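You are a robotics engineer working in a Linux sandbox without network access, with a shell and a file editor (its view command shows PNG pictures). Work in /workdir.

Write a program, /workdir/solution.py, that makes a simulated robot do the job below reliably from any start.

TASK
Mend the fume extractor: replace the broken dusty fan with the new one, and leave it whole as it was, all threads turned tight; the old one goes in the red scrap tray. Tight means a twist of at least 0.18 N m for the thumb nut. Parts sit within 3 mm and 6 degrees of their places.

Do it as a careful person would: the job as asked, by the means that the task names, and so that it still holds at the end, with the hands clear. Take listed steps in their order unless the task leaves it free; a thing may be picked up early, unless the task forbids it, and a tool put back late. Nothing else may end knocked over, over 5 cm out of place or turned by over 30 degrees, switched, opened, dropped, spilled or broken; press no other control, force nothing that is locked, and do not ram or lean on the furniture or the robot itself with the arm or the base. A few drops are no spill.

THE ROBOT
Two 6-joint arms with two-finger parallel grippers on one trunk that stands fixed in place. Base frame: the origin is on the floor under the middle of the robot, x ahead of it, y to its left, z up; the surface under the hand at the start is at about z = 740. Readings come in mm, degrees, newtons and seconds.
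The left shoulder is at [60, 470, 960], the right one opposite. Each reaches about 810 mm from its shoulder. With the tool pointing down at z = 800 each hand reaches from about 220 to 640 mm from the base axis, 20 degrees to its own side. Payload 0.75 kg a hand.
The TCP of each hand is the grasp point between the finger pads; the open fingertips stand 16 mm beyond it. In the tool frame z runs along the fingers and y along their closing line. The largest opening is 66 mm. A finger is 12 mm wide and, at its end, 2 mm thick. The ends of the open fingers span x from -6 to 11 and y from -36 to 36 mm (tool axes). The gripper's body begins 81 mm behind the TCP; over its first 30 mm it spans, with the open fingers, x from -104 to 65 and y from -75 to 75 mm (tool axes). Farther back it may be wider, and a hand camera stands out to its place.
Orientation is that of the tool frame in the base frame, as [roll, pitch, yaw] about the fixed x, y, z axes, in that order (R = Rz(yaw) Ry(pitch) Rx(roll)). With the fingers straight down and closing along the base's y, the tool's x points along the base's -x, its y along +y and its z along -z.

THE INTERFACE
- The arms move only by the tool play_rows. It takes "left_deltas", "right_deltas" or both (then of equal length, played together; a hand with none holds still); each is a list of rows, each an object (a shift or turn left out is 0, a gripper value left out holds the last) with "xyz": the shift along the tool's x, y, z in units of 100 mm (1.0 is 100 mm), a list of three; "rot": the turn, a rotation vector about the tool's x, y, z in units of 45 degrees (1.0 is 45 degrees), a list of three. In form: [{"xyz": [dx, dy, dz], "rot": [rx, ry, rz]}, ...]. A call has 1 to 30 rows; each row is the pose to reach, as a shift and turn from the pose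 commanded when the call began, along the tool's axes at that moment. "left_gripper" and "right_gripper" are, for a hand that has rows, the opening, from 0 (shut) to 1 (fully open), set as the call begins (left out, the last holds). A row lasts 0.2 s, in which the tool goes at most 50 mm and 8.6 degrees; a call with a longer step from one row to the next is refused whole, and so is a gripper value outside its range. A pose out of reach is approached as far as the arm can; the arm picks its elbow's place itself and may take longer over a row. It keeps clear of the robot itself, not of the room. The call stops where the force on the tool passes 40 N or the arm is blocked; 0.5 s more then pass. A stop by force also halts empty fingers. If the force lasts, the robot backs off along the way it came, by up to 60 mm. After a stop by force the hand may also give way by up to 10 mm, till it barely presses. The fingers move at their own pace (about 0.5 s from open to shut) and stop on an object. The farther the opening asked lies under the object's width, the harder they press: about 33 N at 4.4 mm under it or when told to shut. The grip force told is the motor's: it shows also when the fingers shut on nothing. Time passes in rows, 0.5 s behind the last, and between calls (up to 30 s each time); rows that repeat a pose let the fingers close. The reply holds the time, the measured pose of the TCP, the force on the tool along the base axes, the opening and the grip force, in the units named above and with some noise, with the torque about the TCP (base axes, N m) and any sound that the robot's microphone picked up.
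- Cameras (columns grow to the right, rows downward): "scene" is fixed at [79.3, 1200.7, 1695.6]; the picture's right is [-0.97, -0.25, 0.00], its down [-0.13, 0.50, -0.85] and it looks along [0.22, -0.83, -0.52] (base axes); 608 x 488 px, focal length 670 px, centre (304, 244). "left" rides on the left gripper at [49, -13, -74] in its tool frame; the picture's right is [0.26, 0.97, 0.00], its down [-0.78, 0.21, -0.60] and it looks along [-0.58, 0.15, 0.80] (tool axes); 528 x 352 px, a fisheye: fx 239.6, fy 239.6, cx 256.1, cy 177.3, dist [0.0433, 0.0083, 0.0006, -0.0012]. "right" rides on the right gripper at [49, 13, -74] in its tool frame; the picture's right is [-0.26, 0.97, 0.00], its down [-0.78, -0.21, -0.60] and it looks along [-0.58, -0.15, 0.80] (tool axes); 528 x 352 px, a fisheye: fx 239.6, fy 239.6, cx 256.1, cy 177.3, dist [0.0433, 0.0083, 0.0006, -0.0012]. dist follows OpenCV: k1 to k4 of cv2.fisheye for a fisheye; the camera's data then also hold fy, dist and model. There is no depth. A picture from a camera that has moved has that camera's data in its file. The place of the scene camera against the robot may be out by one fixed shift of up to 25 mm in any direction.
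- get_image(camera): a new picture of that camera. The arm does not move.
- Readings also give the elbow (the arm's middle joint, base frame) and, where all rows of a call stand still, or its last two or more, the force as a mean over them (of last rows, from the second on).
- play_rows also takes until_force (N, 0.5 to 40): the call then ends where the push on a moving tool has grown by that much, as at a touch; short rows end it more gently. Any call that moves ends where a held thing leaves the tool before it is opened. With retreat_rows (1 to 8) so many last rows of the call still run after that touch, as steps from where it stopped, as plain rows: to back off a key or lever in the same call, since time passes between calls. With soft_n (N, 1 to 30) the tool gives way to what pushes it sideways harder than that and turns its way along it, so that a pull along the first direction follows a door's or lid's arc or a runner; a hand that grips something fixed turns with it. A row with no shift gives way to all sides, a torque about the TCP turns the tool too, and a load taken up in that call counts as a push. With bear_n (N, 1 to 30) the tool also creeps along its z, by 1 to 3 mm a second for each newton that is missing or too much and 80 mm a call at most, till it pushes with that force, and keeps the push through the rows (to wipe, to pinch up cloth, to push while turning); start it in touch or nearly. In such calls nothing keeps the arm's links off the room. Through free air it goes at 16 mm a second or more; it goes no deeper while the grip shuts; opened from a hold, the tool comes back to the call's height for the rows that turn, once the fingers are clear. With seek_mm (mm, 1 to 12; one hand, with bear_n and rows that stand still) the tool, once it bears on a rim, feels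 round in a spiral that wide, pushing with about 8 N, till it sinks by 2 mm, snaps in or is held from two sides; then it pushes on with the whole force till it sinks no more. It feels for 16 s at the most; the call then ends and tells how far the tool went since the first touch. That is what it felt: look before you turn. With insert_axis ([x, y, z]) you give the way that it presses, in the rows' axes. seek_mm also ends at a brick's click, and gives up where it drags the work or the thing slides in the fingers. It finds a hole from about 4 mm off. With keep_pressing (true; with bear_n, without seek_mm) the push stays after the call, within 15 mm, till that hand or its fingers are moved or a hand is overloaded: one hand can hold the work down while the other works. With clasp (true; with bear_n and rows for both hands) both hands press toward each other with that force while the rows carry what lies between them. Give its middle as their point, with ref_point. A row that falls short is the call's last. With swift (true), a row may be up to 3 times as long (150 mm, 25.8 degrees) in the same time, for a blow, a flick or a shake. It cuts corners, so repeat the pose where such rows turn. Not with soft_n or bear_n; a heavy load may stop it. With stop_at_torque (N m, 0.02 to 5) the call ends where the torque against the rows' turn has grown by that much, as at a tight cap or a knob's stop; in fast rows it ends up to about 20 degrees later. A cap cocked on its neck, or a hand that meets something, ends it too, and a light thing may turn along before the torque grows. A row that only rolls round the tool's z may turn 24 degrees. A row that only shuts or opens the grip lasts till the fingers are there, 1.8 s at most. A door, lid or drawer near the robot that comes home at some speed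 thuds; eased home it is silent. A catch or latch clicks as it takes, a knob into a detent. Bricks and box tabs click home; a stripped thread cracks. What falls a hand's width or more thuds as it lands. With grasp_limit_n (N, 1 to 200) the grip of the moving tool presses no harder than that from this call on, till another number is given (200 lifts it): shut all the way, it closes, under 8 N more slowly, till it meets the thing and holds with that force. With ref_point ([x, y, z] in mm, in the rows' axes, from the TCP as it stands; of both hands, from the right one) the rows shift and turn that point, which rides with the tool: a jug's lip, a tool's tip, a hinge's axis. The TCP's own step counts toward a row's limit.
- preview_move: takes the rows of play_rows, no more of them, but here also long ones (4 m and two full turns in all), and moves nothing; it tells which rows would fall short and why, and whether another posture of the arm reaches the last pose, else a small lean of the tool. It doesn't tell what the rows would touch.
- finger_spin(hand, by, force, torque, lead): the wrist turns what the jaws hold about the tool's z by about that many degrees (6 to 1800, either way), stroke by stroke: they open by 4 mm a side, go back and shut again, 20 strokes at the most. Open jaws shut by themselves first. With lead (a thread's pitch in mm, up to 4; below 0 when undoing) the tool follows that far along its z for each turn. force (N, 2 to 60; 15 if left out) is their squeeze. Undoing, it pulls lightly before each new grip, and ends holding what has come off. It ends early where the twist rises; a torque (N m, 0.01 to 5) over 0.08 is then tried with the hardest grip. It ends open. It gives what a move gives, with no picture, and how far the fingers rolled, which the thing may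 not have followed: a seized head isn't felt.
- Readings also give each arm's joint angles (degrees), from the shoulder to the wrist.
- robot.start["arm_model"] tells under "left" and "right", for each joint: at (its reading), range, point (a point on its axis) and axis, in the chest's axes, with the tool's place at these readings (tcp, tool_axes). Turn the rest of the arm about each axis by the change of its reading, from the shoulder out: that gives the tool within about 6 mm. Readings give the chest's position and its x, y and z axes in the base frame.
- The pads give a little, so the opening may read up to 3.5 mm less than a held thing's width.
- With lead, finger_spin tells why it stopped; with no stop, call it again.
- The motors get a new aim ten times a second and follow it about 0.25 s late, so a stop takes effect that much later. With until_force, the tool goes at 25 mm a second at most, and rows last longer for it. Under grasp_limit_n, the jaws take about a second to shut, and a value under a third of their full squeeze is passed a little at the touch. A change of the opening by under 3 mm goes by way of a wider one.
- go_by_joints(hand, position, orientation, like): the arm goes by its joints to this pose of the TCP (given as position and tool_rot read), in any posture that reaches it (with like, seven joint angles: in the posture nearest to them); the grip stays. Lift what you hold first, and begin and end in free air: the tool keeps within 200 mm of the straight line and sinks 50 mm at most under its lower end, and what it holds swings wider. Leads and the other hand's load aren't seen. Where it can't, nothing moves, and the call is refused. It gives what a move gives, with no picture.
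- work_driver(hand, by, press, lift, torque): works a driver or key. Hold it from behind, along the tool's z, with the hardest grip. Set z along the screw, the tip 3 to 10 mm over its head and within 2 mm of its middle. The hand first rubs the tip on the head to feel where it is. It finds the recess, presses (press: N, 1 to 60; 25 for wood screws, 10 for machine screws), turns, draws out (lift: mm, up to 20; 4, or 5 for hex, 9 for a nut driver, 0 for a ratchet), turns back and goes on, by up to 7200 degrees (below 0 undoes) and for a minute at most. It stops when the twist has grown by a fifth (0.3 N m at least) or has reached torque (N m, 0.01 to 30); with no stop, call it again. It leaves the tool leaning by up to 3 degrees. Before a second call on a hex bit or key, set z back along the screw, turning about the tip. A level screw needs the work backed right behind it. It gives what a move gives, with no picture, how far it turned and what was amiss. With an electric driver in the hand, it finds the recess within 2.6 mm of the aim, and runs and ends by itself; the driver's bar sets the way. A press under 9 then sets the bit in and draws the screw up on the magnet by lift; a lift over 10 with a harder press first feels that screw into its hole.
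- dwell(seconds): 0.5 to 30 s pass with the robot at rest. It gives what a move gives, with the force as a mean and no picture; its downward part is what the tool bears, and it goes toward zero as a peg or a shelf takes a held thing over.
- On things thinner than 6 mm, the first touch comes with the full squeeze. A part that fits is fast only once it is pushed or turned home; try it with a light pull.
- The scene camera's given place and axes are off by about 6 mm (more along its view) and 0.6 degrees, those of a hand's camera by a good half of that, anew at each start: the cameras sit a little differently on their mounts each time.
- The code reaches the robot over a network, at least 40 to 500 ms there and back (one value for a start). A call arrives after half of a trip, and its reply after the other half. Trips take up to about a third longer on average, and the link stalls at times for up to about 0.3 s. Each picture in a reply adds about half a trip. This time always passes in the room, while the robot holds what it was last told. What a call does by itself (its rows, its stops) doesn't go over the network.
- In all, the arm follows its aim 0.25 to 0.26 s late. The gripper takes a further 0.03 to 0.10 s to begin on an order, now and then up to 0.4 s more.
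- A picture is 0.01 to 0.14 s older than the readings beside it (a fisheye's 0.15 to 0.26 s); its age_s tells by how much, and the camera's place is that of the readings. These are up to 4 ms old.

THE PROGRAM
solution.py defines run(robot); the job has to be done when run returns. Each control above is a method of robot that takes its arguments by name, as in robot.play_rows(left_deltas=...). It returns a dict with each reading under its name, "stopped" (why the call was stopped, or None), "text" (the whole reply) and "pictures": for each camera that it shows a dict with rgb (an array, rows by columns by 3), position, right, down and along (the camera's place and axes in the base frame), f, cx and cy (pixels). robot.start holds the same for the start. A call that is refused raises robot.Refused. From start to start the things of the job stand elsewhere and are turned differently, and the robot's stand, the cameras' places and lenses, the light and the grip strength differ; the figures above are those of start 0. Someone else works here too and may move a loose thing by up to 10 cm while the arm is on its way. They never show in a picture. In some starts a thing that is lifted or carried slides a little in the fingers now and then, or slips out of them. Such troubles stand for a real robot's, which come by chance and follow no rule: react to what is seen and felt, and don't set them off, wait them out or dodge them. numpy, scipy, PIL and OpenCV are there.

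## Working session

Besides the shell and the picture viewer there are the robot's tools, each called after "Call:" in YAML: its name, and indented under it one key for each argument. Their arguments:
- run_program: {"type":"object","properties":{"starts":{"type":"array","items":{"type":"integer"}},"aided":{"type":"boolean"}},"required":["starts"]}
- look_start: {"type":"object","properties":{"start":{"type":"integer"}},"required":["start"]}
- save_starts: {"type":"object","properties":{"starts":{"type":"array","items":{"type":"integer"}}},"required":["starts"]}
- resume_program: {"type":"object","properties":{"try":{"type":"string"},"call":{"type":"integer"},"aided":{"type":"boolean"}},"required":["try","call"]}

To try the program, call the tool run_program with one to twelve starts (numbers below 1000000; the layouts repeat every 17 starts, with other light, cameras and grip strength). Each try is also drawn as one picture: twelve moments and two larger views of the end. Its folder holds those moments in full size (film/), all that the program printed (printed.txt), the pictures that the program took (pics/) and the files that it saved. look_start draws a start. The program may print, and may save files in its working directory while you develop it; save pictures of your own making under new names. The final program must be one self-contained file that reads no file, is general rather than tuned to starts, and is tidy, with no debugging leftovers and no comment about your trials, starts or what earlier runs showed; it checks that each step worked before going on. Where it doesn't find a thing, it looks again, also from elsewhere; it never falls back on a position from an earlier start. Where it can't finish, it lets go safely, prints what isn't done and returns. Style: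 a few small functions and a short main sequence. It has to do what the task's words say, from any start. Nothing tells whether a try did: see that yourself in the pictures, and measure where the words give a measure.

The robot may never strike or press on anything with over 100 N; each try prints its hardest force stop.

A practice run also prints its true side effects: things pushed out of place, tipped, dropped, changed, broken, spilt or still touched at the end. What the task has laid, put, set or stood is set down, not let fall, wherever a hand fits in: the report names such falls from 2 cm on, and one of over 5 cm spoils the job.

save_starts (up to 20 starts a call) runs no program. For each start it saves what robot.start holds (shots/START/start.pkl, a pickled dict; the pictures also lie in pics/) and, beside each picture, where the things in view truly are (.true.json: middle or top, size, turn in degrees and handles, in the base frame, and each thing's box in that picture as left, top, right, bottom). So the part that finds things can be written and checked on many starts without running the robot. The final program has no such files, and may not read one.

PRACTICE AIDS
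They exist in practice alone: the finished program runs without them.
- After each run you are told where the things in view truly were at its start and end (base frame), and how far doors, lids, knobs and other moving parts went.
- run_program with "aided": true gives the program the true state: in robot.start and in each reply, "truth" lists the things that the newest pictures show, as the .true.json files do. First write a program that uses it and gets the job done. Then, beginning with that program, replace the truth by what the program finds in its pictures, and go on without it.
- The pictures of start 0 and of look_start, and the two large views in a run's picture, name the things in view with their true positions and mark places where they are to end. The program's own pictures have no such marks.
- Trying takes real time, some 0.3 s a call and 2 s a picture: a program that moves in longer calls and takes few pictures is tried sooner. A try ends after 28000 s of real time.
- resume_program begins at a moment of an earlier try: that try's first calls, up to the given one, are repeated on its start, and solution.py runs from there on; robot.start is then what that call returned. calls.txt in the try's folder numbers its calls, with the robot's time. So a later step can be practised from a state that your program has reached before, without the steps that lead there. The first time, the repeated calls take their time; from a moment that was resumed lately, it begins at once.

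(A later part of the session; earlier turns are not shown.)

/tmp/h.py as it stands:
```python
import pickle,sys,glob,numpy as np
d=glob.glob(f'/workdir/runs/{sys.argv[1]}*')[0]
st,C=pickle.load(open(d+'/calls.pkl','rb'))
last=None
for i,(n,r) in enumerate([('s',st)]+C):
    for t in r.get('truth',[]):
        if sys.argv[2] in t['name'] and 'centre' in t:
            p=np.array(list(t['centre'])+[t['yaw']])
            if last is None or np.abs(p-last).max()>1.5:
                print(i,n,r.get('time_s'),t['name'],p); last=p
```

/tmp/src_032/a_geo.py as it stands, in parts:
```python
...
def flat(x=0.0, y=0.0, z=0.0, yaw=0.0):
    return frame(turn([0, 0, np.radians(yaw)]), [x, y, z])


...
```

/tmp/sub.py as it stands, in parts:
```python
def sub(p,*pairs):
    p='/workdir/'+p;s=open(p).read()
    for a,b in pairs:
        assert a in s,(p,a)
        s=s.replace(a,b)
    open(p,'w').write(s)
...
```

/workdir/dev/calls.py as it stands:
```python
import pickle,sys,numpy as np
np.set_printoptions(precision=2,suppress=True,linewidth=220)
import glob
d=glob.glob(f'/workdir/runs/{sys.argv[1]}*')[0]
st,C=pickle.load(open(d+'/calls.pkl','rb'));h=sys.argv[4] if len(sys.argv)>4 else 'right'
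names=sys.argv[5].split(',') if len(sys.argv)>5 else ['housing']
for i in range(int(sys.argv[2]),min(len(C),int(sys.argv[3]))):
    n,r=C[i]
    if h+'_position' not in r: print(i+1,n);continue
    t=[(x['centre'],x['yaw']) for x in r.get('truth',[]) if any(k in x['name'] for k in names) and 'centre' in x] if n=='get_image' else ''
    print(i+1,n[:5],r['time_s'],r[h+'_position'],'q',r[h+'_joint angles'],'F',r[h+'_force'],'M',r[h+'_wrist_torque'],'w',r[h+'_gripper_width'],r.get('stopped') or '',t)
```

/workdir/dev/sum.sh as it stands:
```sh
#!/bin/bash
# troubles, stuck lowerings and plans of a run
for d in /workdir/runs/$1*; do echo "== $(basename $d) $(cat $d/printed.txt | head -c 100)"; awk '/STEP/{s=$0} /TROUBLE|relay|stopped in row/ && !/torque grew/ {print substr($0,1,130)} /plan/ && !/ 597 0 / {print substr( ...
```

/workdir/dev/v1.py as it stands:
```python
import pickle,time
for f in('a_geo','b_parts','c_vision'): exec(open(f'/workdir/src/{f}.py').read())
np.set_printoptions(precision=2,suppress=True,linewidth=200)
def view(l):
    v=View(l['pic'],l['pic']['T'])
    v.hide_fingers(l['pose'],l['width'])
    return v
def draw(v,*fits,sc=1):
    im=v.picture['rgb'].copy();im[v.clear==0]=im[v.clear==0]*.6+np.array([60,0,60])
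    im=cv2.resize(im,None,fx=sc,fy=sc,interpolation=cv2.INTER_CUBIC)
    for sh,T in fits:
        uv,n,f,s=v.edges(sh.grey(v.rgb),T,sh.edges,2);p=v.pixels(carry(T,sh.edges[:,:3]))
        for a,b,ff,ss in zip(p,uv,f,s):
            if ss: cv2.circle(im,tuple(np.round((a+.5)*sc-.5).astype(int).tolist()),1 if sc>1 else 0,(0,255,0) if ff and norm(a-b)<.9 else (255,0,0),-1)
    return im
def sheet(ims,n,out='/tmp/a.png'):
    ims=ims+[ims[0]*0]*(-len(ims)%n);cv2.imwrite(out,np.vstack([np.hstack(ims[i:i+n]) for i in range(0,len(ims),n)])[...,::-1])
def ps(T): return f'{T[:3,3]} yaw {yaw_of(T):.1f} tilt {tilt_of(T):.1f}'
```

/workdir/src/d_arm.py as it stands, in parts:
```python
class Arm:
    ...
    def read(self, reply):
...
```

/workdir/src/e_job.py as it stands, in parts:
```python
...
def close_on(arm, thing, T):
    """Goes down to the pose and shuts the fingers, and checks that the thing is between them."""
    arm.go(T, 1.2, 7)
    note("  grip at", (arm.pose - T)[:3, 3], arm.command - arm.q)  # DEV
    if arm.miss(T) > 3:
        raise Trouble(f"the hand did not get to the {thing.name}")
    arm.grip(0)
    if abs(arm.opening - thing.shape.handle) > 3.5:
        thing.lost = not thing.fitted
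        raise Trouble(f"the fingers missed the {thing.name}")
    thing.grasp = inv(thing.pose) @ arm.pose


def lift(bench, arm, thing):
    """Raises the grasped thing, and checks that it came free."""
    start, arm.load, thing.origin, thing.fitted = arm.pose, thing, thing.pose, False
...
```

```bash
cd /workdir; f(){ awk -F'[][]' -v a=$2 -v b=$3 '$2>=a && $2<=b' runs/034_start$1/log.txt | cut -c1-180; }; f 85 530 565; python3 dev/calls.py 034_start85 538 564 right nut; python3 dev/calls.py 034_start80 345 353 right filter;  python3 dev/calls.py 034_start78 244 252 right nut
```

```text
[533]   see thumb nut [ 549.04 -480.44  754.29] -121 0 0.85; [ 549.08 -480.33  754.28] -121 0 0.85;
[537]   see extractor [ 444.44 -169.87  822.17] -82 0 0.94; [ 444.44 -169.87  822.17] -82 0 0.94;
[537] plan thumb nut 597 0 roll 0.23 -6.54 [ 452.87 -231.29  843.37] yaw -82.2 tilt 0.0
[538] plan thumb nut 597 0 roll 0.23 -6.54 [ 452.87 -231.29  843.37] yaw -82.2 tilt 0.0
[543]   see thumb nut [ 549.66 -479.76  754.3 ] -123 0 0.97; [ 549.62 -479.75  754.38] -122 0 0.95;
[549]   go 5 1.20 [-0.32 -1.63 -2.28] 1.66
[549]   grip at [-0.32 -1.63 -2.28] [ 0.09 -0.1   0.2  -0.23  0.12  0.48]
[554]   see extractor [ 444.76 -169.87  822.32] -82 0 0.99; [ 444.76 -169.87  822.32] -82 0 0.99;
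[558]   held [ 0.03  6.11 -3.38] yaw -119.7 tilt 0.2 0.21
[563]   held [ 0.03  6.11 -3.38] yaw -119.7 tilt 0.2 0.18
[563] lowered thumb nut [-0.93  5.05  4.97] yaw -0.1 tilt 1.4
539 play_ 819.9 [550.8, -479.7, 875.8] q [0.3, 32.3, 0.0, 78.6, -3.8, 69.3, 1.7] F [-4.7, -0.1, 0.1] M [-0.01, 0.0, 0.01] w 40.5  
540 play_ 822.2 [550.3, -477.7, 787.6] q [0.4, 40.3, 0.0, 82.6, -3.9, 57.4, 2.1] F [2.2, 0.4, 1.3] M [0.01, 0.14, -0.01] w 40.5  
541 play_ 823.2 [554.2, -478.2, 793.0] q [0.5, 39.9, 0.0, 82.2, -4.1, 57.4, 2.0] F [-0.6, 0.1, -2.4] M [0.05, -0.05, 0.01] w 40.5  
542 dwell 824.3 [555.0, -478.2, 793.7] q [0.5, 39.9, 0.0, 82.1, -4.2, 57.4, 2.0] F [-1.6, -0.4, -2.8] M [0.01, -0.1, -0.04] w 40.5  
543 get_image
544 play_ 826.4 [552.1, -476.7, 756.2] q [0.4, 43.9, 0.0, 82.8, -3.8, 53.2, 3.3] F [0.9, -0.7, 4.6] M [-0.09, 0.15, 0.02] w 40.5  
545 play_ 827.4 [558.4, -475.2, 762.6] q [0.7, 43.8, 0.0, 81.4, -3.9, 54.1, 3.6] F [-1.9, 0.3, -1.9] M [0.06, -0.14, -0.03] w 40.5  
546 play_ 828.5 [557.3, -475.0, 761.4] q [0.7, 43.8, 0.0, 81.7, -3.9, 53.8, 3.2] F [4.6, -0.5, -1.0] M [0.07, -0.1, -0.04] w 40.5  
547 play_ 829.5 [556.1, -475.4, 760.6] q [0.7, 43.8, 0.0, 82.0, -4.0, 53.8, 3.6] F [5.8, 0.6, -1.9] M [0.02, 0.13, -0.03] w 40.5  
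548 play_ 830.6 [555.4, -475.9, 759.7] q [0.6, 43.8, 0.0, 82.2, -4.0, 53.5, 3.6] F [5.1, 0.3, -1.5] M [0.03, 0.19, 0.02] w 40.5  
549 play_ 831.6 [553.8, -478.2, 756.2] q [0.2, 44.1, 0.0, 82.3, -3.7, 53.4, 2.9] F [-1.9, 0.7, 6.9] M [-0.12, 0.0, -0.01] w 40.8  
550 play_ 833.4 [553.8, -482.7, 755.9] q [-0.2, 44.1, 0.0, 82.3, -4.0, 53.4, 3.2] F [0.5, -0.7, 7.0] M [-0.13, -0.02, 0.02] w 24.6  
551 play_ 838.5 [553.9, -479.8, 878.7] q [0.3, 32.3, 0.0, 77.9, -3.7, 69.3, 3.3] F [0.3, 0.3, -3.7] M [0.03, -0.12, 0.02] w 24.4  
552 play_ 840.9 [480.6, -266.4, 892.9] q [27.4, 26.3, 0.0, 85.2, -4.1, 68.2, 8.7] F [-4.9, -3.2, -0.3] M [0.07, -0.07, 0.01] w 24.4  
553 dwell 842.0 [480.8, -266.2, 893.1] q [27.4, 26.4, 0.0, 85.1, -4.1, 68.2, 8.7] F [-5.2, -2.9, -1.1] M [0.01, -0.06, 0.01] w 24.4  
554 get_image
555 play_ 844.0 [457.1, -233.6, 875.7] q [32.4, 27.4, 0.0, 87.1, -4.1, 66.2, -4.9] F [-0.4, -1.1, 0.4] M [-0.01, 0.06, -0.03] w 24.4  
556 play_ 845.1 [459.0, -232.2, 868.0] q [32.4, 28.0, 0.0, 87.6, -4.1, 64.5, -5.3] F [1.2, 1.9, 1.6] M [-0.11, 0.11, 0.01] w 24.4  
557 dwell 846.2 [458.8, -232.4, 867.6] q [32.4, 28.0, 0.0, 87.6, -4.1, 64.4, -5.3] F [1.0, 0.3, 1.1] M [-0.05, 0.07, -0.02] w 24.4  
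558 get_image
559 play_ 847.6 [459.7, -232.6, 860.1] q [32.3, 28.8, 0.0, 87.9, -4.1, 63.4, -5.2] F [0.3, 0.4, 1.5] M [-0.11, 0.1, 0.02] w 24.4  
560 play_ 849.3 [462.7, -231.9, 852.3] q [32.1, 29.5, 0.0, 88.3, -4.1, 61.6, -5.2] F [1.0, -1.0, 11.5] M [-0.1, 0.22, -0.03] w 24.3  
561 play_ 850.9 [464.5, -230.7, 850.9] q [32.1, 29.5, 0.0, 88.5, -4.1, 60.4, -5.3] F [1.8, 0.4, 15.6] M [-0.01, 0.27, -0.03] w 23.8  
562 dwell 852.0 [464.8, -230.6, 850.8] q [32.1, 29.5, 0.0, 88.6, -4.1, 60.3, -5.3] F [2.2, -0.3, 16.9] M [-0.03, 0.26, -0.05] w 24.0  
563 get_image
564 play_ 854.1 [465.3, -228.8, 870.9] q [32.3, 28.0, 0.0, 86.9, -4.1, 63.4, -5.2] F [-0.7, -0.8, -3.8] M [0.05, -0.12, 0.03] w 24.0  
346 get_image
347 play_ 618.7 [403.5, -113.8, 820.9] q [45.2, 38.2, 0.0, 79.3, 2.3, 63.7, -59.4] F [-1.0, -2.0, 2.4] M [-0.12, 0.04, 0.04] w 28.0  
348 play_ 619.9 [404.5, -113.5, 820.8] q [45.2, 38.1, 0.0, 79.5, 2.2, 63.0, -59.4] F [1.6, 2.7, 4.9] M [-0.15, 0.09, -0.05] w 27.6  
349 play_ 621.1 [404.4, -113.6, 820.9] q [45.2, 38.1, 0.0, 79.6, 2.2, 63.0, -59.6] F [2.1, 3.5, 3.0] M [-0.1, 0.07, -0.06] w 27.6  
350 play_ 622.3 [404.3, -113.7, 820.9] q [45.2, 38.0, 0.0, 79.6, 2.2, 62.9, -59.8] F [3.0, 5.1, 3.0] M [-0.08, 0.04, 0.0] w 27.7  
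351 play_ 623.6 [404.3, -115.1, 820.9] q [45.1, 37.9, 0.0, 79.8, 2.2, 63.0, -59.9] F [4.7, 5.9, 0.0] M [0.08, -0.12, -0.02] w 27.9  
352 play_ 624.8 [411.4, -111.4, 827.0] q [44.8, 37.9, 0.0, 78.5, 2.2, 63.1, -59.4] F [-1.7, -1.7, -1.6] M [0.08, -0.07, 0.0] w 27.8  
353 go_by 625.8 [412.1, -111.4, 827.5] q [44.8, 37.9, 0.0, 78.5, 2.0, 63.0, -59.4] F [-1.0, -0.7, -0.5] M [0.04, 0.01, -0.01] w 27.8  
245 get_image
246 play_ 384.9 [383.6, -192.8, 846.1] q [40.2, 23.1, 0.0, 100.8, 1.1, 54.9, 158.6] F [1.5, 1.4, 2.1] M [-0.08, 0.08, 0.01] w 40.7  
247 play_ 385.9 [381.3, -192.2, 844.9] q [40.4, 23.0, 0.0, 101.1, 1.1, 54.7, 158.9] F [4.0, 3.1, -1.4] M [-0.05, 0.11, 0.0] w 40.7  
248 play_ 386.9 [381.1, -194.2, 845.0] q [40.2, 22.9, 0.0, 101.2, 1.4, 54.9, 158.5] F [3.9, 4.7, -0.5] M [0.05, -0.12, -0.03] w 40.7  
249 play_ 387.9 [383.0, -192.2, 847.9] q [40.3, 22.6, 0.0, 101.1, 1.1, 54.4, 158.7] F [-0.6, -0.7, -2.5] M [-0.1, 0.07, 0.0] w 40.7  
250 play_ 388.9 [381.8, -190.9, 849.1] q [40.5, 22.6, 0.0, 100.9, 1.1, 55.0, 158.9] F [-2.7, -2.5, -0.9] M [0.09, -0.09, -0.02] w 40.7  
251 play_ 389.9 [378.9, -193.5, 846.0] q [40.5, 22.6, 0.0, 101.5, 1.1, 54.8, 158.9] F [1.2, 0.7, 1.8] M [-0.07, 0.11, 0.0] w 40.7  
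252 go_by 390.6 [378.6, -193.7, 845.6] q [40.5, 22.6, 0.0, 101.6, 1.1, 54.8, 158.9] F [0.3, 0.2, -0.7] M [0.09, -0.04, -0.04] w 40.7  
```

```bash
cd /workdir; python3 - <<'E'
exec(open('/tmp/sub.py').read())
sub('src/e_job.py',
('''    thing.grasp = inv(thing.pose) @ arm.pose


def lift''','''    grasp = inv(thing.pose) @ arm.pose
    thing.grasp = grasp @ flat(y=inv(grasp)[1, 3])      # The fingers centre what they hold.


def lift'''))
E
dev/mk.sh -
```

```text
(no output)
```

Call:
run_program:
  starts: [74,76,85,86,87,88,89,90,91,92,93,94]
  aided: true

```text
start 74: the program ran to its end; ended at 1142 s after 723 calls; force stops 0; side effects: none; picture: runs/038_start74/film.png
truly, at the start (base frame, mm): extractor housing middle [297.0, -221.0, 789.0], turned -96.0 degrees; new fan middle [259.0, -406.0, 758.0], turned -165.0 degrees; carbon filter middle [297.0, -221.0, 805.0], turned -96.0 degrees; extractor grille middle [297.0, -221.0, 828.0], turned -96.0 degrees; thumb nut middle [303.0, -159.0, 829.0], turned -96.0 degrees; thumb nut middle [290.0, -283.0, 829.0], turned -96.0 degrees; scrap top [326.0, 75.0, 744.0], turned -71.0 degrees; red scrap tray middle [326.0, 75.0, 755.0], turned -71.0 degrees; leaflet middle [600.0, -263.0, 873.0], turned -85.0 degrees
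truly, at the end (base frame, mm): extractor housing middle [297.0, -224.0, 789.0], turned -96.0 degrees; new fan middle [297.0, -223.0, 772.0], turned -96.0 degrees; carbon filter middle [297.0, -223.0, 805.0], turned -96.0 degrees; extractor grille middle [298.0, -223.0, 828.0], turned -95.0 degrees; thumb nut middle [303.0, -162.0, 829.0], turned -124.0 degrees; thumb nut middle [291.0, -285.0, 829.0], turned -130.0 degrees; broken dusty fan middle [328.0, 74.0, 762.0], turned -71.0 degrees; scrap top [326.0, 75.0, 744.0], turned -71.0 degrees; yellow plug middle [384.0, 460.0, 746.0], turned -90.0 degrees; green plug middle [384.0, 346.0, 746.0], turned -90.0 degrees; leaflet middle [600.0, -263.0, 873.0], turned -85.0 degrees
The extractor is mended.

start 76: the program ran to its end; ended at 831 s after 518 calls; force stops 4, the hardest at 42 N; side effects: none; picture: runs/038_start76/film.png
truly, at the start (base frame, mm): extractor housing middle [324.0, -239.0, 789.0], turned -69.0 degrees; new fan middle [477.0, -376.0, 758.0], turned -55.0 degrees; carbon filter middle [324.0, -239.0, 805.0], turned -69.0 degrees; extractor grille middle [324.0, -239.0, 828.0], turned -69.0 degrees; thumb nut middle [302.0, -182.0, 829.0], turned -69.0 degrees; thumb nut middle [347.0, -297.0, 829.0], turned -69.0 degrees; scrap top [303.0, -35.0, 744.0], turned -91.0 degrees; red scrap tray middle [303.0, -35.0, 755.0], turned -91.0 degrees; leaflet middle [651.0, -72.0, 873.0], turned -85.0 degrees; safety goggles middle [680.0, -618.0, 777.0], turned -105.0 degrees
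truly, at the end (base frame, mm): extractor housing middle [324.0, -239.0, 789.0], turned -68.0 degrees; new fan middle [324.0, -239.0, 772.0], turned 22.0 degrees; carbon filter middle [397.0, -557.0, 792.0], turned -176.0 degrees; extractor grille middle [302.0, -475.0, 750.0], turned -120.0 degrees; thumb nut middle [367.0, -644.0, 747.0], turned -146.0 degrees; thumb nut middle [250.0, -648.0, 747.0], turned -151.0 degrees; broken dusty fan middle [303.0, -35.0, 762.0], turned -90.0 degrees; scrap top [303.0, -35.0, 744.0], turned -91.0 degrees; yellow plug middle [334.0, 460.0, 746.0], turned -90.0 degrees; green plug middle [334.0, 346.0, 746.0], turned -90.0 degrees; safety goggles middle [680.0, -618.0, 777.0], turned -105.0 degrees
Could not fit the filter: the right hand was stopped: something is under it. Not done: fit the filter; fit the grille; fit a thumb nut; tighten a thumb nut; fit a thumb nut; tighten a thumb nut; leave the extractor in its place; draw the hand back.

start 85: the program ran to its end; ended at 1218 s after 802 calls; force stops 0; side effects: none; picture: runs/038_start85/film.png
truly, at the start (base frame, mm): extractor housing middle [449.0, -167.0, 789.0], turned -81.0 degrees; new fan middle [275.0, -235.0, 758.0], turned 161.0 degrees; carbon filter middle [449.0, -167.0, 805.0], turned -81.0 degrees; extractor grille middle [449.0, -167.0, 828.0], turned -81.0 degrees; thumb nut middle [439.0, -105.0, 829.0], turned -81.0 degrees; thumb nut middle [458.0, -228.0, 829.0], turned -81.0 degrees; scrap top [375.0, 46.0, 744.0], turned -95.0 degrees; red scrap tray middle [375.0, 46.0, 755.0], turned -95.0 degrees; leaflet middle [657.0, -20.0, 873.0], turned -97.0 degrees; green plug middle [384.0, 396.0, 746.0], turned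 -90.0 degrees
truly, at the end (base frame, mm): extractor housing middle [444.0, -171.0, 789.0], turned -81.0 degrees; new fan middle [444.0, -171.0, 772.0], turned -172.0 degrees; carbon filter middle [444.0, -171.0, 805.0], turned -81.0 degrees; extractor grille middle [444.0, -172.0, 828.0], turned -81.0 degrees; thumb nut middle [435.0, -110.0, 829.0], turned -117.0 degrees; thumb nut middle [453.0, -232.0, 829.0], turned -97.0 degrees; broken dusty fan middle [374.0, 52.0, 762.0], turned -95.0 degrees; scrap top [375.0, 47.0, 744.0], turned -95.0 degrees; green plug middle [384.0, 396.0, 746.0], turned -90.0 degrees; yellow plug middle [384.0, 510.0, 746.0], turned -90.0 degrees
The extractor is mended.

start 86: the program ran to its end; ended at 1415 s after 908 calls; force stops 0; side effects: none; picture: runs/038_start86/film.png
truly, at the start (base frame, mm): extractor housing middle [323.0, -176.0, 789.0], turned -64.0 degrees; new fan middle [471.0, -381.0, 758.0], turned 13.0 degrees; carbon filter middle [323.0, -176.0, 805.0], turned -64.0 degrees; extractor grille middle [323.0, -176.0, 828.0], turned -64.0 degrees; thumb nut middle [296.0, -120.0, 829.0], turned -64.0 degrees; thumb nut middle [350.0, -232.0, 829.0], turned -64.0 degrees; scrap top [408.0, 173.0, 744.0], turned -68.0 degrees; red scrap tray middle [408.0, 173.0, 755.0], turned -68.0 degrees; leaflet middle [643.0, -118.0, 873.0], turned -90.0 degrees; green plug middle [384.0, 396.0, 746.0], turned -90.0 degrees
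truly, at the end (base frame, mm): extractor housing middle [319.0, -178.0, 789.0], turned -65.0 degrees; carbon filter middle [318.0, -178.0, 805.0], turned -65.0 degrees; extractor grille middle [319.0, -178.0, 828.0], turned -65.0 degrees; thumb nut middle [293.0, -122.0, 829.0], turned -89.0 degrees; thumb nut middle [345.0, -234.0, 829.0], turned -141.0 degrees; broken dusty fan middle [407.0, 173.0, 762.0], turned -68.0 degrees; scrap top [408.0, 173.0, 744.0], turned -68.0 degrees; green plug middle [384.0, 396.0, 746.0], turned -90.0 degrees; yellow plug middle [384.0, 510.0, 746.0], turned -90.0 degrees; red scrap tray middle [408.0, 173.0, 755.0], turned -68.0 degrees
The extractor is mended.

start 87: the program ran to its end; ended at 1154 s after 791 calls; force stops 0; side effects: none; picture: runs/038_start87/film.png
truly, at the start (base frame, mm): extractor housing middle [565.0, -243.0, 789.0], turned -95.0 degrees; new fan middle [380.0, -409.0, 758.0], turned 162.0 degrees; carbon filter middle [565.0, -243.0, 805.0], turned -95.0 degrees; extractor grille middle [565.0, -243.0, 828.0], turned -95.0 degrees; thumb nut middle [570.0, -181.0, 829.0], turned -95.0 degrees; thumb nut middle [560.0, -304.0, 829.0], turned -95.0 degrees; scrap top [482.0, -3.0, 744.0], turned -84.0 degrees; red scrap tray middle [482.0, -3.0, 755.0], turned -84.0 degrees; green plug middle [484.0, 346.0, 746.0], turned -90.0 degrees
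truly, at the end (base frame, mm): extractor housing middle [555.0, -246.0, 789.0], turned -95.0 degrees; new fan middle [555.0, -245.0, 772.0], turned 175.0 degrees; carbon filter middle [556.0, -245.0, 805.0], turned -95.0 degrees; extractor grille middle [555.0, -245.0, 828.0], turned -95.0 degrees; thumb nut middle [561.0, -184.0, 829.0], turned -124.0 degrees; thumb nut middle [549.0, -307.0, 829.0], turned -124.0 degrees; broken dusty fan middle [487.0, -1.0, 762.0], turned -84.0 degrees; scrap top [482.0, -3.0, 744.0], turned -84.0 degrees; yellow plug middle [484.0, 460.0, 746.0], turned -90.0 degrees; green plug middle [484.0, 346.0, 746.0], turned -90.0 degrees
The extractor is mended.

start 88: the program ran to its end; ended at 1402 s after 778 calls; force stops 0; side effects: none; picture: runs/038_start88/film.png
truly, at the start (base frame, mm): extractor housing middle [294.0, -76.0, 789.0], turned -36.0 degrees; new fan middle [495.0, -62.0, 758.0], turned 90.0 degrees; carbon filter middle [294.0, -76.0, 805.0], turned -36.0 degrees; extractor grille middle [294.0, -76.0, 828.0], turned -36.0 degrees; thumb nut middle [244.0, -39.0, 829.0], turned -36.0 degrees; thumb nut middle [344.0, -113.0, 829.0], turned -36.0 degrees; scrap top [489.0, 250.0, 744.0], turned -70.0 degrees; red scrap tray middle [489.0, 250.0, 755.0], turned -70.0 degrees; leaflet middle [713.0, 46.0, 873.0], turned -88.0 degrees
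truly, at the end (base frame, mm): extractor housing middle [292.0, -79.0, 789.0], turned -36.0 degrees; new fan middle [293.0, -79.0, 772.0], turned 144.0 degrees; carbon filter middle [293.0, -78.0, 805.0], turned -36.0 degrees; extractor grille middle [293.0, -79.0, 828.0], turned -36.0 degrees; thumb nut middle [242.0, -43.0, 829.0], turned -38.0 degrees; thumb nut middle [343.0, -115.0, 829.0], turned -58.0 degrees; broken dusty fan middle [490.0, 247.0, 762.0], turned 20.0 degrees; scrap top [490.0, 250.0, 744.0], turned -70.0 degrees; red scrap tray middle [490.0, 250.0, 755.0], turned -70.0 degrees
The extractor is mended.

start 89: the program ran to its end; ended at 1303 s after 838 calls; force stops 0; side effects: none; picture: runs/038_start89/film.png
truly, at the start (base frame, mm): extractor housing middle [354.0, -84.0, 789.0], turned -167.0 degrees; new fan middle [431.0, -341.0, 758.0], turned -123.0 degrees; carbon filter middle [354.0, -84.0, 805.0], turned -167.0 degrees; extractor grille middle [354.0, -84.0, 828.0], turned -167.0 degrees; thumb nut middle [415.0, -70.0, 829.0], turned -167.0 degrees; thumb nut middle [294.0, -98.0, 829.0], turned -167.0 degrees; scrap top [329.0, 158.0, 744.0], turned -93.0 degrees; red scrap tray middle [329.0, 158.0, 755.0], turned -93.0 degrees; leaflet middle [675.0, 59.0, 873.0], turned -78.0 degrees; green plug middle [384.0, 496.0, 746.0], turned -90.0 degrees; safety goggles middle [730.0, -468.0, 777.0], turned -105.0 degrees
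truly, at the end (base frame, mm): extractor housing middle [354.0, -85.0, 789.0], turned -168.0 degrees; carbon filter middle [354.0, -84.0, 805.0], turned -168.0 degrees; extractor grille middle [354.0, -84.0, 828.0], turned -168.0 degrees; thumb nut middle [414.0, -72.0, 829.0], turned 160.0 degrees; thumb nut middle [293.0, -97.0, 829.0], turned 116.0 degrees; broken dusty fan middle [332.0, 157.0, 762.0], turned 178.0 degrees; scrap top [329.0, 157.0, 744.0], turned -93.0 degrees; red scrap tray middle [329.0, 157.0, 755.0], turned -93.0 degrees
The extractor is mended.

start 90: the program ran to its end; ended at 1377 s after 868 calls; force stops 0; side effects: none; picture: runs/038_start90/film.png
truly, at the start (base frame, mm): extractor housing middle [439.0, -120.0, 789.0], turned -66.0 degrees; new fan middle [413.0, -284.0, 758.0], turned -67.0 degrees; carbon filter middle [439.0, -120.0, 805.0], turned -66.0 degrees; extractor grille middle [439.0, -120.0, 828.0], turned -66.0 degrees; thumb nut middle [414.0, -63.0, 829.0], turned -66.0 degrees; thumb nut middle [465.0, -176.0, 829.0], turned -66.0 degrees; scrap top [384.0, 115.0, 744.0], turned -106.0 degrees; red scrap tray middle [384.0, 115.0, 755.0], turned -106.0 degrees; green plug middle [434.0, 346.0, 746.0], turned -90.0 degrees; leaflet middle [705.0, -178.0, 873.0], turned -94.0 degrees
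truly, at the end (base frame, mm): extractor housing middle [436.0, -120.0, 789.0], turned -69.0 degrees; new fan middle [437.0, -120.0, 772.0], turned -69.0 degrees; carbon filter middle [437.0, -120.0, 805.0], turned -69.0 degrees; extractor grille middle [436.0, -121.0, 828.0], turned -69.0 degrees; thumb nut middle [414.0, -62.0, 829.0], turned -101.0 degrees; thumb nut middle [458.0, -178.0, 829.0], turned -108.0 degrees; broken dusty fan middle [386.0, 113.0, 762.0], turned -15.0 degrees; scrap top [384.0, 115.0, 744.0], turned -106.0 degrees; yellow plug middle [434.0, 460.0, 746.0], turned -90.0 degrees; green plug middle [434.0, 346.0, 746.0], turned -90.0 degrees
The extractor is mended.

start 91: the program ran to its end; ended at 1150 s after 721 calls; force stops 0; side effects: none; picture: runs/038_start91/film.png
truly, at the start (base frame, mm): extractor housing middle [297.0, -221.0, 789.0], turned -96.0 degrees; new fan middle [259.0, -406.0, 758.0], turned -165.0 degrees; carbon filter middle [297.0, -221.0, 805.0], turned -96.0 degrees; extractor grille middle [297.0, -221.0, 828.0], turned -96.0 degrees; thumb nut middle [303.0, -159.0, 829.0], turned -96.0 degrees; thumb nut middle [290.0, -283.0, 829.0], turned -96.0 degrees; scrap top [326.0, 75.0, 744.0], turned -71.0 degrees; red scrap tray middle [326.0, 75.0, 755.0], turned -71.0 degrees; leaflet middle [600.0, -263.0, 873.0], turned -85.0 degrees
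truly, at the end (base frame, mm): extractor housing middle [296.0, -223.0, 789.0], turned -97.0 degrees; new fan middle [297.0, -223.0, 772.0], turned -97.0 degrees; carbon filter middle [297.0, -224.0, 805.0], turned -97.0 degrees; extractor grille middle [297.0, -223.0, 828.0], turned -97.0 degrees; thumb nut middle [303.0, -162.0, 829.0], turned -98.0 degrees; thumb nut middle [289.0, -285.0, 829.0], turned -141.0 degrees; broken dusty fan middle [328.0, 76.0, 762.0], turned -71.0 degrees; scrap top [326.0, 75.0, 744.0], turned -71.0 degrees; yellow plug middle [384.0, 460.0, 746.0], turned -90.0 degrees; green plug middle [384.0, 346.0, 746.0], turned -90.0 degrees; leaflet middle [600.0, -263.0, 873.0], turned -85.0 degrees
The extractor is mended.

start 92: the program ran to its end; ended at 1154 s after 754 calls; force stops 0; side effects: none; picture: runs/038_start92/film.png
truly, at the start (base frame, mm): extractor housing middle [457.0, -153.0, 789.0], turned -95.0 degrees; new fan middle [367.0, -418.0, 758.0], turned 4.0 degrees; carbon filter middle [457.0, -153.0, 805.0], turned -95.0 degrees; extractor grille middle [457.0, -153.0, 828.0], turned -95.0 degrees; thumb nut middle [462.0, -91.0, 829.0], turned -95.0 degrees; thumb nut middle [451.0, -214.0, 829.0], turned -95.0 degrees; scrap top [320.0, 37.0, 744.0], turned -58.0 degrees; red scrap tray middle [320.0, 37.0, 755.0], turned -58.0 degrees; leaflet middle [711.0, -241.0, 873.0], turned -94.0 degrees; green plug middle [384.0, 346.0, 746.0], turned -90.0 degrees
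truly, at the end (base frame, mm): extractor housing middle [455.0, -154.0, 789.0], turned -95.0 degrees; new fan middle [456.0, -154.0, 772.0], turned -5.0 degrees; carbon filter middle [456.0, -155.0, 805.0], turned -95.0 degrees; extractor grille middle [456.0, -155.0, 828.0], turned -95.0 degrees; thumb nut middle [460.0, -93.0, 829.0], turned -133.0 degrees; thumb nut middle [450.0, -216.0, 829.0], turned -116.0 degrees; broken dusty fan middle [323.0, 39.0, 762.0], turned -58.0 degrees; scrap top [320.0, 38.0, 744.0], turned -58.0 degrees; yellow plug middle [384.0, 460.0, 746.0], turned -90.0 degrees; green plug middle [384.0, 346.0, 746.0], turned -90.0 degrees
The extractor is mended.

start 93: the program ran to its end; ended at 1252 s after 725 calls; force stops 0; side effects: none; picture: runs/038_start93/film.png
truly, at the start (base frame, mm): extractor housing middle [324.0, -239.0, 789.0], turned -69.0 degrees; new fan middle [477.0, -376.0, 758.0], turned -55.0 degrees; carbon filter middle [324.0, -239.0, 805.0], turned -69.0 degrees; extractor grille middle [324.0, -239.0, 828.0], turned -69.0 degrees; thumb nut middle [302.0, -182.0, 829.0], turned -69.0 degrees; thumb nut middle [347.0, -297.0, 829.0], turned -69.0 degrees; scrap top [303.0, -35.0, 744.0], turned -90.0 degrees; red scrap tray middle [303.0, -35.0, 755.0], turned -90.0 degrees; leaflet middle [651.0, -71.0, 873.0], turned -85.0 degrees
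truly, at the end (base frame, mm): extractor housing middle [322.0, -241.0, 789.0], turned -68.0 degrees; new fan middle [322.0, -241.0, 772.0], turned 22.0 degrees; carbon filter middle [322.0, -240.0, 805.0], turned -68.0 degrees; extractor grille middle [322.0, -241.0, 828.0], turned -68.0 degrees; thumb nut middle [299.0, -183.0, 829.0], turned -108.0 degrees; thumb nut middle [344.0, -298.0, 829.0], turned -91.0 degrees; broken dusty fan middle [304.0, -34.0, 762.0], turned -90.0 degrees; scrap top [303.0, -35.0, 744.0], turned -91.0 degrees; yellow plug middle [334.0, 460.0, 746.0], turned -90.0 degrees; green plug middle [334.0, 346.0, 746.0], turned -90.0 degrees
The extractor is mended.

start 94: the program ran to its end; ended at 1426 s after 770 calls; force stops 0; side effects: none; picture: runs/038_start94/film.png
truly, at the start (base frame, mm): extractor housing middle [391.0, -60.0, 789.0], turned -75.0 degrees; new fan middle [522.0, -307.0, 758.0], turned -161.0 degrees; carbon filter middle [391.0, -60.0, 805.0], turned -75.0 degrees; extractor grille middle [391.0, -60.0, 828.0], turned -75.0 degrees; thumb nut middle [375.0, 0.0, 829.0], turned -75.0 degrees; thumb nut middle [407.0, -120.0, 829.0], turned -75.0 degrees; scrap top [395.0, 143.0, 744.0], turned -66.0 degrees; red scrap tray middle [395.0, 143.0, 755.0], turned -66.0 degrees; leaflet middle [716.0, -21.0, 873.0], turned -94.0 degrees
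truly, at the end (base frame, mm): extractor housing middle [389.0, -60.0, 789.0], turned -75.0 degrees; carbon filter middle [389.0, -60.0, 805.0], turned -75.0 degrees; extractor grille middle [389.0, -60.0, 828.0], turned -75.0 degrees; thumb nut middle [373.0, 0.0, 829.0], turned -118.0 degrees; thumb nut middle [404.0, -120.0, 829.0], turned -98.0 degrees; broken dusty fan middle [394.0, 143.0, 762.0], turned -67.0 degrees; scrap top [395.0, 143.0, 744.0], turned -66.0 degrees; red scrap tray middle [395.0, 143.0, 755.0], turned -66.0 degrees
The extractor is mended.
```

```bash
cd /workdir; dev/sum.sh 038 30; awk -F'[][]' '$2>=395' runs/038_start76/log.txt | cut -c1-200; python3 /tmp/h.py 038_start76 filter | tail -20; cat dev/pics.py
```

```text
== 038_start74 The extractor is mended.
[350] plan old fan 597 8 roll 7.76 0.83 [304.36  79.59 769.3
   stuck 0 unsettled 0
== 038_start76 Could not fit the filter: the right hand was stopped: something is under it. Not done: fit the filte
[426]   >> play_rows ['stopped in row 3 (right hand): the held thing left the tool; the commanded pose is now the measured one']
[427] TROUBLE the filter slipped out of the fingers
[455]   >> play_rows ['stopped in row 12 (right hand): the force on the tool passed its limit at 42 N (the readings are from after
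[456] TROUBLE the right hand was stopped: stopped in row 12 (right hand): the force on the tool passed its limit at 42 N (the read
[470] TROUBLE the right hand was stopped: something is under it
[484]   >> play_rows ['stopped in row 12 (right hand): the force on the tool passed its limit at 40 N (the readings are from after
[485] TROUBLE the right hand was stopped: stopped in row 12 (right hand): the force on the tool passed its limit at 40 N (the read
[499]   >> play_rows ['stopped in row 12 (right hand): the force on the tool passed its limit at 40 N (the readings are from after
[500] TROUBLE the right hand was stopped: stopped in row 12 (right hand): the force on the tool passed its limit at 40 N (the read
[514] TROUBLE the right hand was stopped: something is under it
[515]   >> play_rows ['stopped in row 4 (right hand): the force on the tool passed its limit at 40 N (the readings are from after 
   stuck 0 unsettled 0
== 038_start85 The extractor is mended.
[376] plan old fan 597 8 roll -16.56 20.25 [376.76  48.17 76
[383]   >> play_rows ['stopped in row 14 (right hand): the held thing left the tool; the commanded pose is now the measured one']
[384] TROUBLE the old fan slipped out of the fingers
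[406] plan old fan 597 8 roll -16.32 20.33 [376.7   47.97 76
   stuck 0 unsettled 3
== 038_start86 The extractor is mended.
[389] relay
[744] TROUBLE the fingers missed the thumb nut
   stuck 1 unsettled 4
== 038_start87 The extractor is mended.
[397] plan old fan 597 16 roll -17.54 -2.31 [485.12  -2.49 7
   stuck 0 unsettled 4
== 038_start88 The extractor is mended.
[393] plan old fan 597 8 roll 14.63 -2.53 [488.21 247.47 770
[424] plan new fan 597 8 roll -0.94 -41.12 [283.54 -74.41 77
[425] plan new fan 597 8 roll -0.94 -41.12 [283.54 -74.41 77
   stuck 0 unsettled 2
== 038_start89 The extractor is mended.
[402] plan old fan 597 32 roll 18.34 56.31 [331.91 156.27 76
[677] TROUBLE the thumb nut is not where it was
   stuck 1 unsettled 3
== 038_start90 The extractor is mended.
[368] relay
[581] TROUBLE the fingers missed the thumb nut
   stuck 0 unsettled 5
== 038_start91 The extractor is mended.
[348] plan old fan 597 8 roll 9.68 0.71 [305.25  78.86 769.3
   stuck 0 unsettled 0
== 038_start92 The extractor is mended.
   stuck 0 unsettled 4
== 038_start93 The extractor is mended.
   stuck 0 unsettled 1
== 038_start94 The extractor is mended.
[387] plan old fan 597 16 roll 2.35 8.47 [396.54 141.53 769.
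   stuck 0 unsettled 2
[395]   see extractor [ 326.68 -238.26  820.1 ] -68 0 0.97; [ 326.68 -238.26  820.1 ] -68 0 0.97;
[399]   held [  1.48  -0.33 -18.36] yaw 45.0 tilt 0.2 0.70
[406]   held [  1.45  -0.32 -18.33] yaw 45.0 tilt 0.2 0.77
[406] lowered new fan [ 0.03 -0.9  -0.44] yaw -0.2 tilt 0.1
[410]   see new fan [ 326.63 -238.79  776.92] 112 0 0.79; [ 326.63 -238.79  776.92] 112 0 0.79;
[410] placed new fan [ 0.19 -0.85 -0.98] yaw -0.2 tilt 0.0
[410] STEP fit the filter
[414]   see filter [ 467.78 -548.95  749.77] 180 0 0.97; [ 467.78 -548.95  749.77] 180 0 0.97;
[417]   see extractor [ 326.01 -239.53  820.91] -68 0 0.92; [ 326.01 -239.53  820.91] -68 0 0.92;
[417] plan filter 597 0 roll -10.73 -71.05 [ 326.01 -239.53  802.11] yaw -68.1 tilt 0.0
[418] plan filter 597 0 roll -10.73 -71.05 [ 326.01 -239.53  802.11] yaw -68.1 tilt 0.0
[422]   see filter [ 467.82 -549.31  749.46] 180 0 0.89; [ 467.82 -549.31  749.46] 180 0 0.89;
[423]   grip at [0.86 0.01 0.08] [-0.28 -0.17  0.12  0.1   0.04 -0.47]
[426]   >> play_rows ['stopped in row 3 (right hand): the held thing left the tool; the commanded pose is now the measured one']
[427] TROUBLE the filter slipped out of the fingers
[434]   see filter [ 529.52 -240.64  760.92] 91 11 0.40; [ 630.56 -209.92  745.47] 96 2 0.37;
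[437]   see filter [ 581.93 -210.62  736.86] 95 5 0.50; [ 573.96 -231.08  754.59] 95 10 0.48;
[440]   see filter [ 631.18 -214.54  732.6 ] 95 8 0.30; [ 621.65 -181.3   746.63] 98 7 0.27;
[443]   see filter [ 313.8  -455.93  699.05] -119 8 0.70; [ 308.76 -465.1   700.2 ] -119 9 0.68;
[446]   see filter [ 325.09 -483.77  698.66] 150 0 0.54; [ 332.26 -487.9   699.01] 150 1 0.53;
[449]   see filter [ 330.34 -483.61  699.72] 150 1 0.52; [ 322.19 -478.95  699.59] 150 0 0.52;
[452]   see extractor [ 325.81 -239.76  820.93] -68 0 0.92; [ 325.81 -239.76  820.93] -68 0 0.92;
[452] plan filter 597 0 roll 27.03 -71.05 [ 325.81 -239.76  802.13] yaw -68.1 tilt 0.0
[453] plan filter 597 0 roll 27.03 -71.05 [ 325.81 -239.76  802.13] yaw -68.1 tilt 0.0
[455]   >> play_rows ['stopped in row 12 (right hand): the force on the tool passed its limit at 42 N (the readings are from after the stop); the commanded pose is now the measured one']
[456] TROUBLE the right hand was stopped: stopped in row 12 (right hand): the force on the tool passed its limit at 42 N (the readings are from after the stop); the commanded pose is now the measured 
[464]   see filter [ 328.77 -483.05  699.58] 150 1 0.54; [ 329.05 -483.29  699.2 ] 150 0 0.53;
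[467]   see extractor [ 325.85 -239.44  820.93] -68 0 0.91; [ 325.85 -239.44  820.93] -68 0 0.91;
[467] plan filter 597 0 roll 27.26 -71.00 [ 325.85 -239.44  802.13] yaw -68.1 tilt 0.0
[468] plan filter 597 0 roll 27.26 -71.00 [ 325.85 -239.44  802.13] yaw -68.1 tilt 0.0
[470] TROUBLE the right hand was stopped: something is under it
[478]   see filter [ 327.41 -488.74  699.01] 149 0 0.54; [ 319.18 -483.85  699.05] 149 0 0.53;
[481]   see extractor [ 326.14 -239.55  820.72] -68 0 0.92; [ 326.14 -239.55  820.72] -68 0 0.92;
[481] plan filter 597 0 roll 26.69 -71.08 [ 326.14 -239.55  801.92] yaw -68.1 tilt 0.0
[482] plan filter 597 0 roll 26.69 -71.08 [ 326.14 -239.55  801.92] yaw -68.1 tilt 0.0
[484]   >> play_rows ['stopped in row 12 (right hand): the force on the tool passed its limit at 40 N (the readings are from after the stop); the commanded pose is now the measured one']
[485] TROUBLE the right hand was stopped: stopped in row 12 (right hand): the force on the tool passed its limit at 40 N (the readings are from after the stop); the commanded pose is now the measured 
[493]   see filter [ 327.52 -487.    699.22] 150 1 0.53; [ 327.6  -487.1   699.04] 150 1 0.52;
[496]   see extractor [ 325.9  -239.59  820.65] -68 0 0.91; [ 325.9  -239.59  820.65] -68 0 0.91;
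[496] plan filter 597 0 roll 26.87 -71.02 [ 325.9  -239.59  801.85] yaw -68.1 tilt 0.0
[497] plan filter 597 0 roll 26.87 -71.02 [ 325.9  -239.59  801.85] yaw -68.1 tilt 0.0
[499]   >> play_rows ['stopped in row 12 (right hand): the force on the tool passed its limit at 40 N (the readings are from after the stop); the commanded pose is now the measured one']
[500] TROUBLE the right hand was stopped: stopped in row 12 (right hand): the force on the tool passed its limit at 40 N (the readings are from after the stop); the commanded pose is now the measured 
[508]   see filter [ 321.5  -483.2   699.44] 150 0 0.54; [ 329.07 -487.68  699.65] 150 1 0.51;
[511]   see extractor [ 325.89 -239.66  820.92] -68 0 0.91; [ 325.89 -239.66  820.92] -68 0 0.91;
[511] plan filter 597 0 roll 27.54 -71.05 [ 325.89 -239.66  802.12] yaw -68.1 tilt 0.0
[512] plan filter 597 0 roll 27.54 -71.05 [ 325.89 -239.66  802.12] yaw -68.1 tilt 0.0
[514] TROUBLE the right hand was stopped: something is under it
[515]   >> play_rows ['stopped in row 4 (right hand): the force on the tool passed its limit at 40 N (the readings are from after the stop); the commanded pose is now the measured one']
[518] cpu 39.37
0 s 0.0 carbon filter [ 324. -239.  805.  -69.]
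328 play_rows 525.1 carbon filter [ 325. -241.  872.  -68.]
329 play_rows 529.8 carbon filter [ 466. -544.  875. -179.]
330 play_rows 532.4 carbon filter [ 464. -544.  767. -180.]
333 play_rows 534.6 carbon filter [ 467. -544.  760. -180.]
334 play_rows 536.2 carbon filter [ 467. -544.  752. -180.]
337 play_rows 539.8 carbon filter [ 467. -549.  752. -180.]
425 play_rows 679.1 carbon filter [ 465. -550.  858. -180.]
426 play_rows 680.2 carbon filter [ 395. -557.  792. -176.]
427 go_by_joints 681.1 carbon filter [ 397. -557.  792. -176.]
import sys,glob
exec(open('/workdir/dev/v1.py').read())
d=glob.glob(f'/workdir/runs/{sys.argv[1]}*')[0]
L={l['call']:l for l in pickle.load(open(d+'/log.pkl','rb'))}
ims=[]
crop=sys.argv[2]=='c'
for c in sys.argv[3:]:
    im=L[int(c)]['pic']['rgb'].copy()
    if crop: im=cv2.resize(im[100:260,190:380],None,fx=2,fy=2,interpolation=cv2.INTER_CUBIC)
    cv2.putText(im,c,(5,20),0,.6,(255,255,0),2);ims.append(im)
sheet(ims,4 if crop else 3)
```

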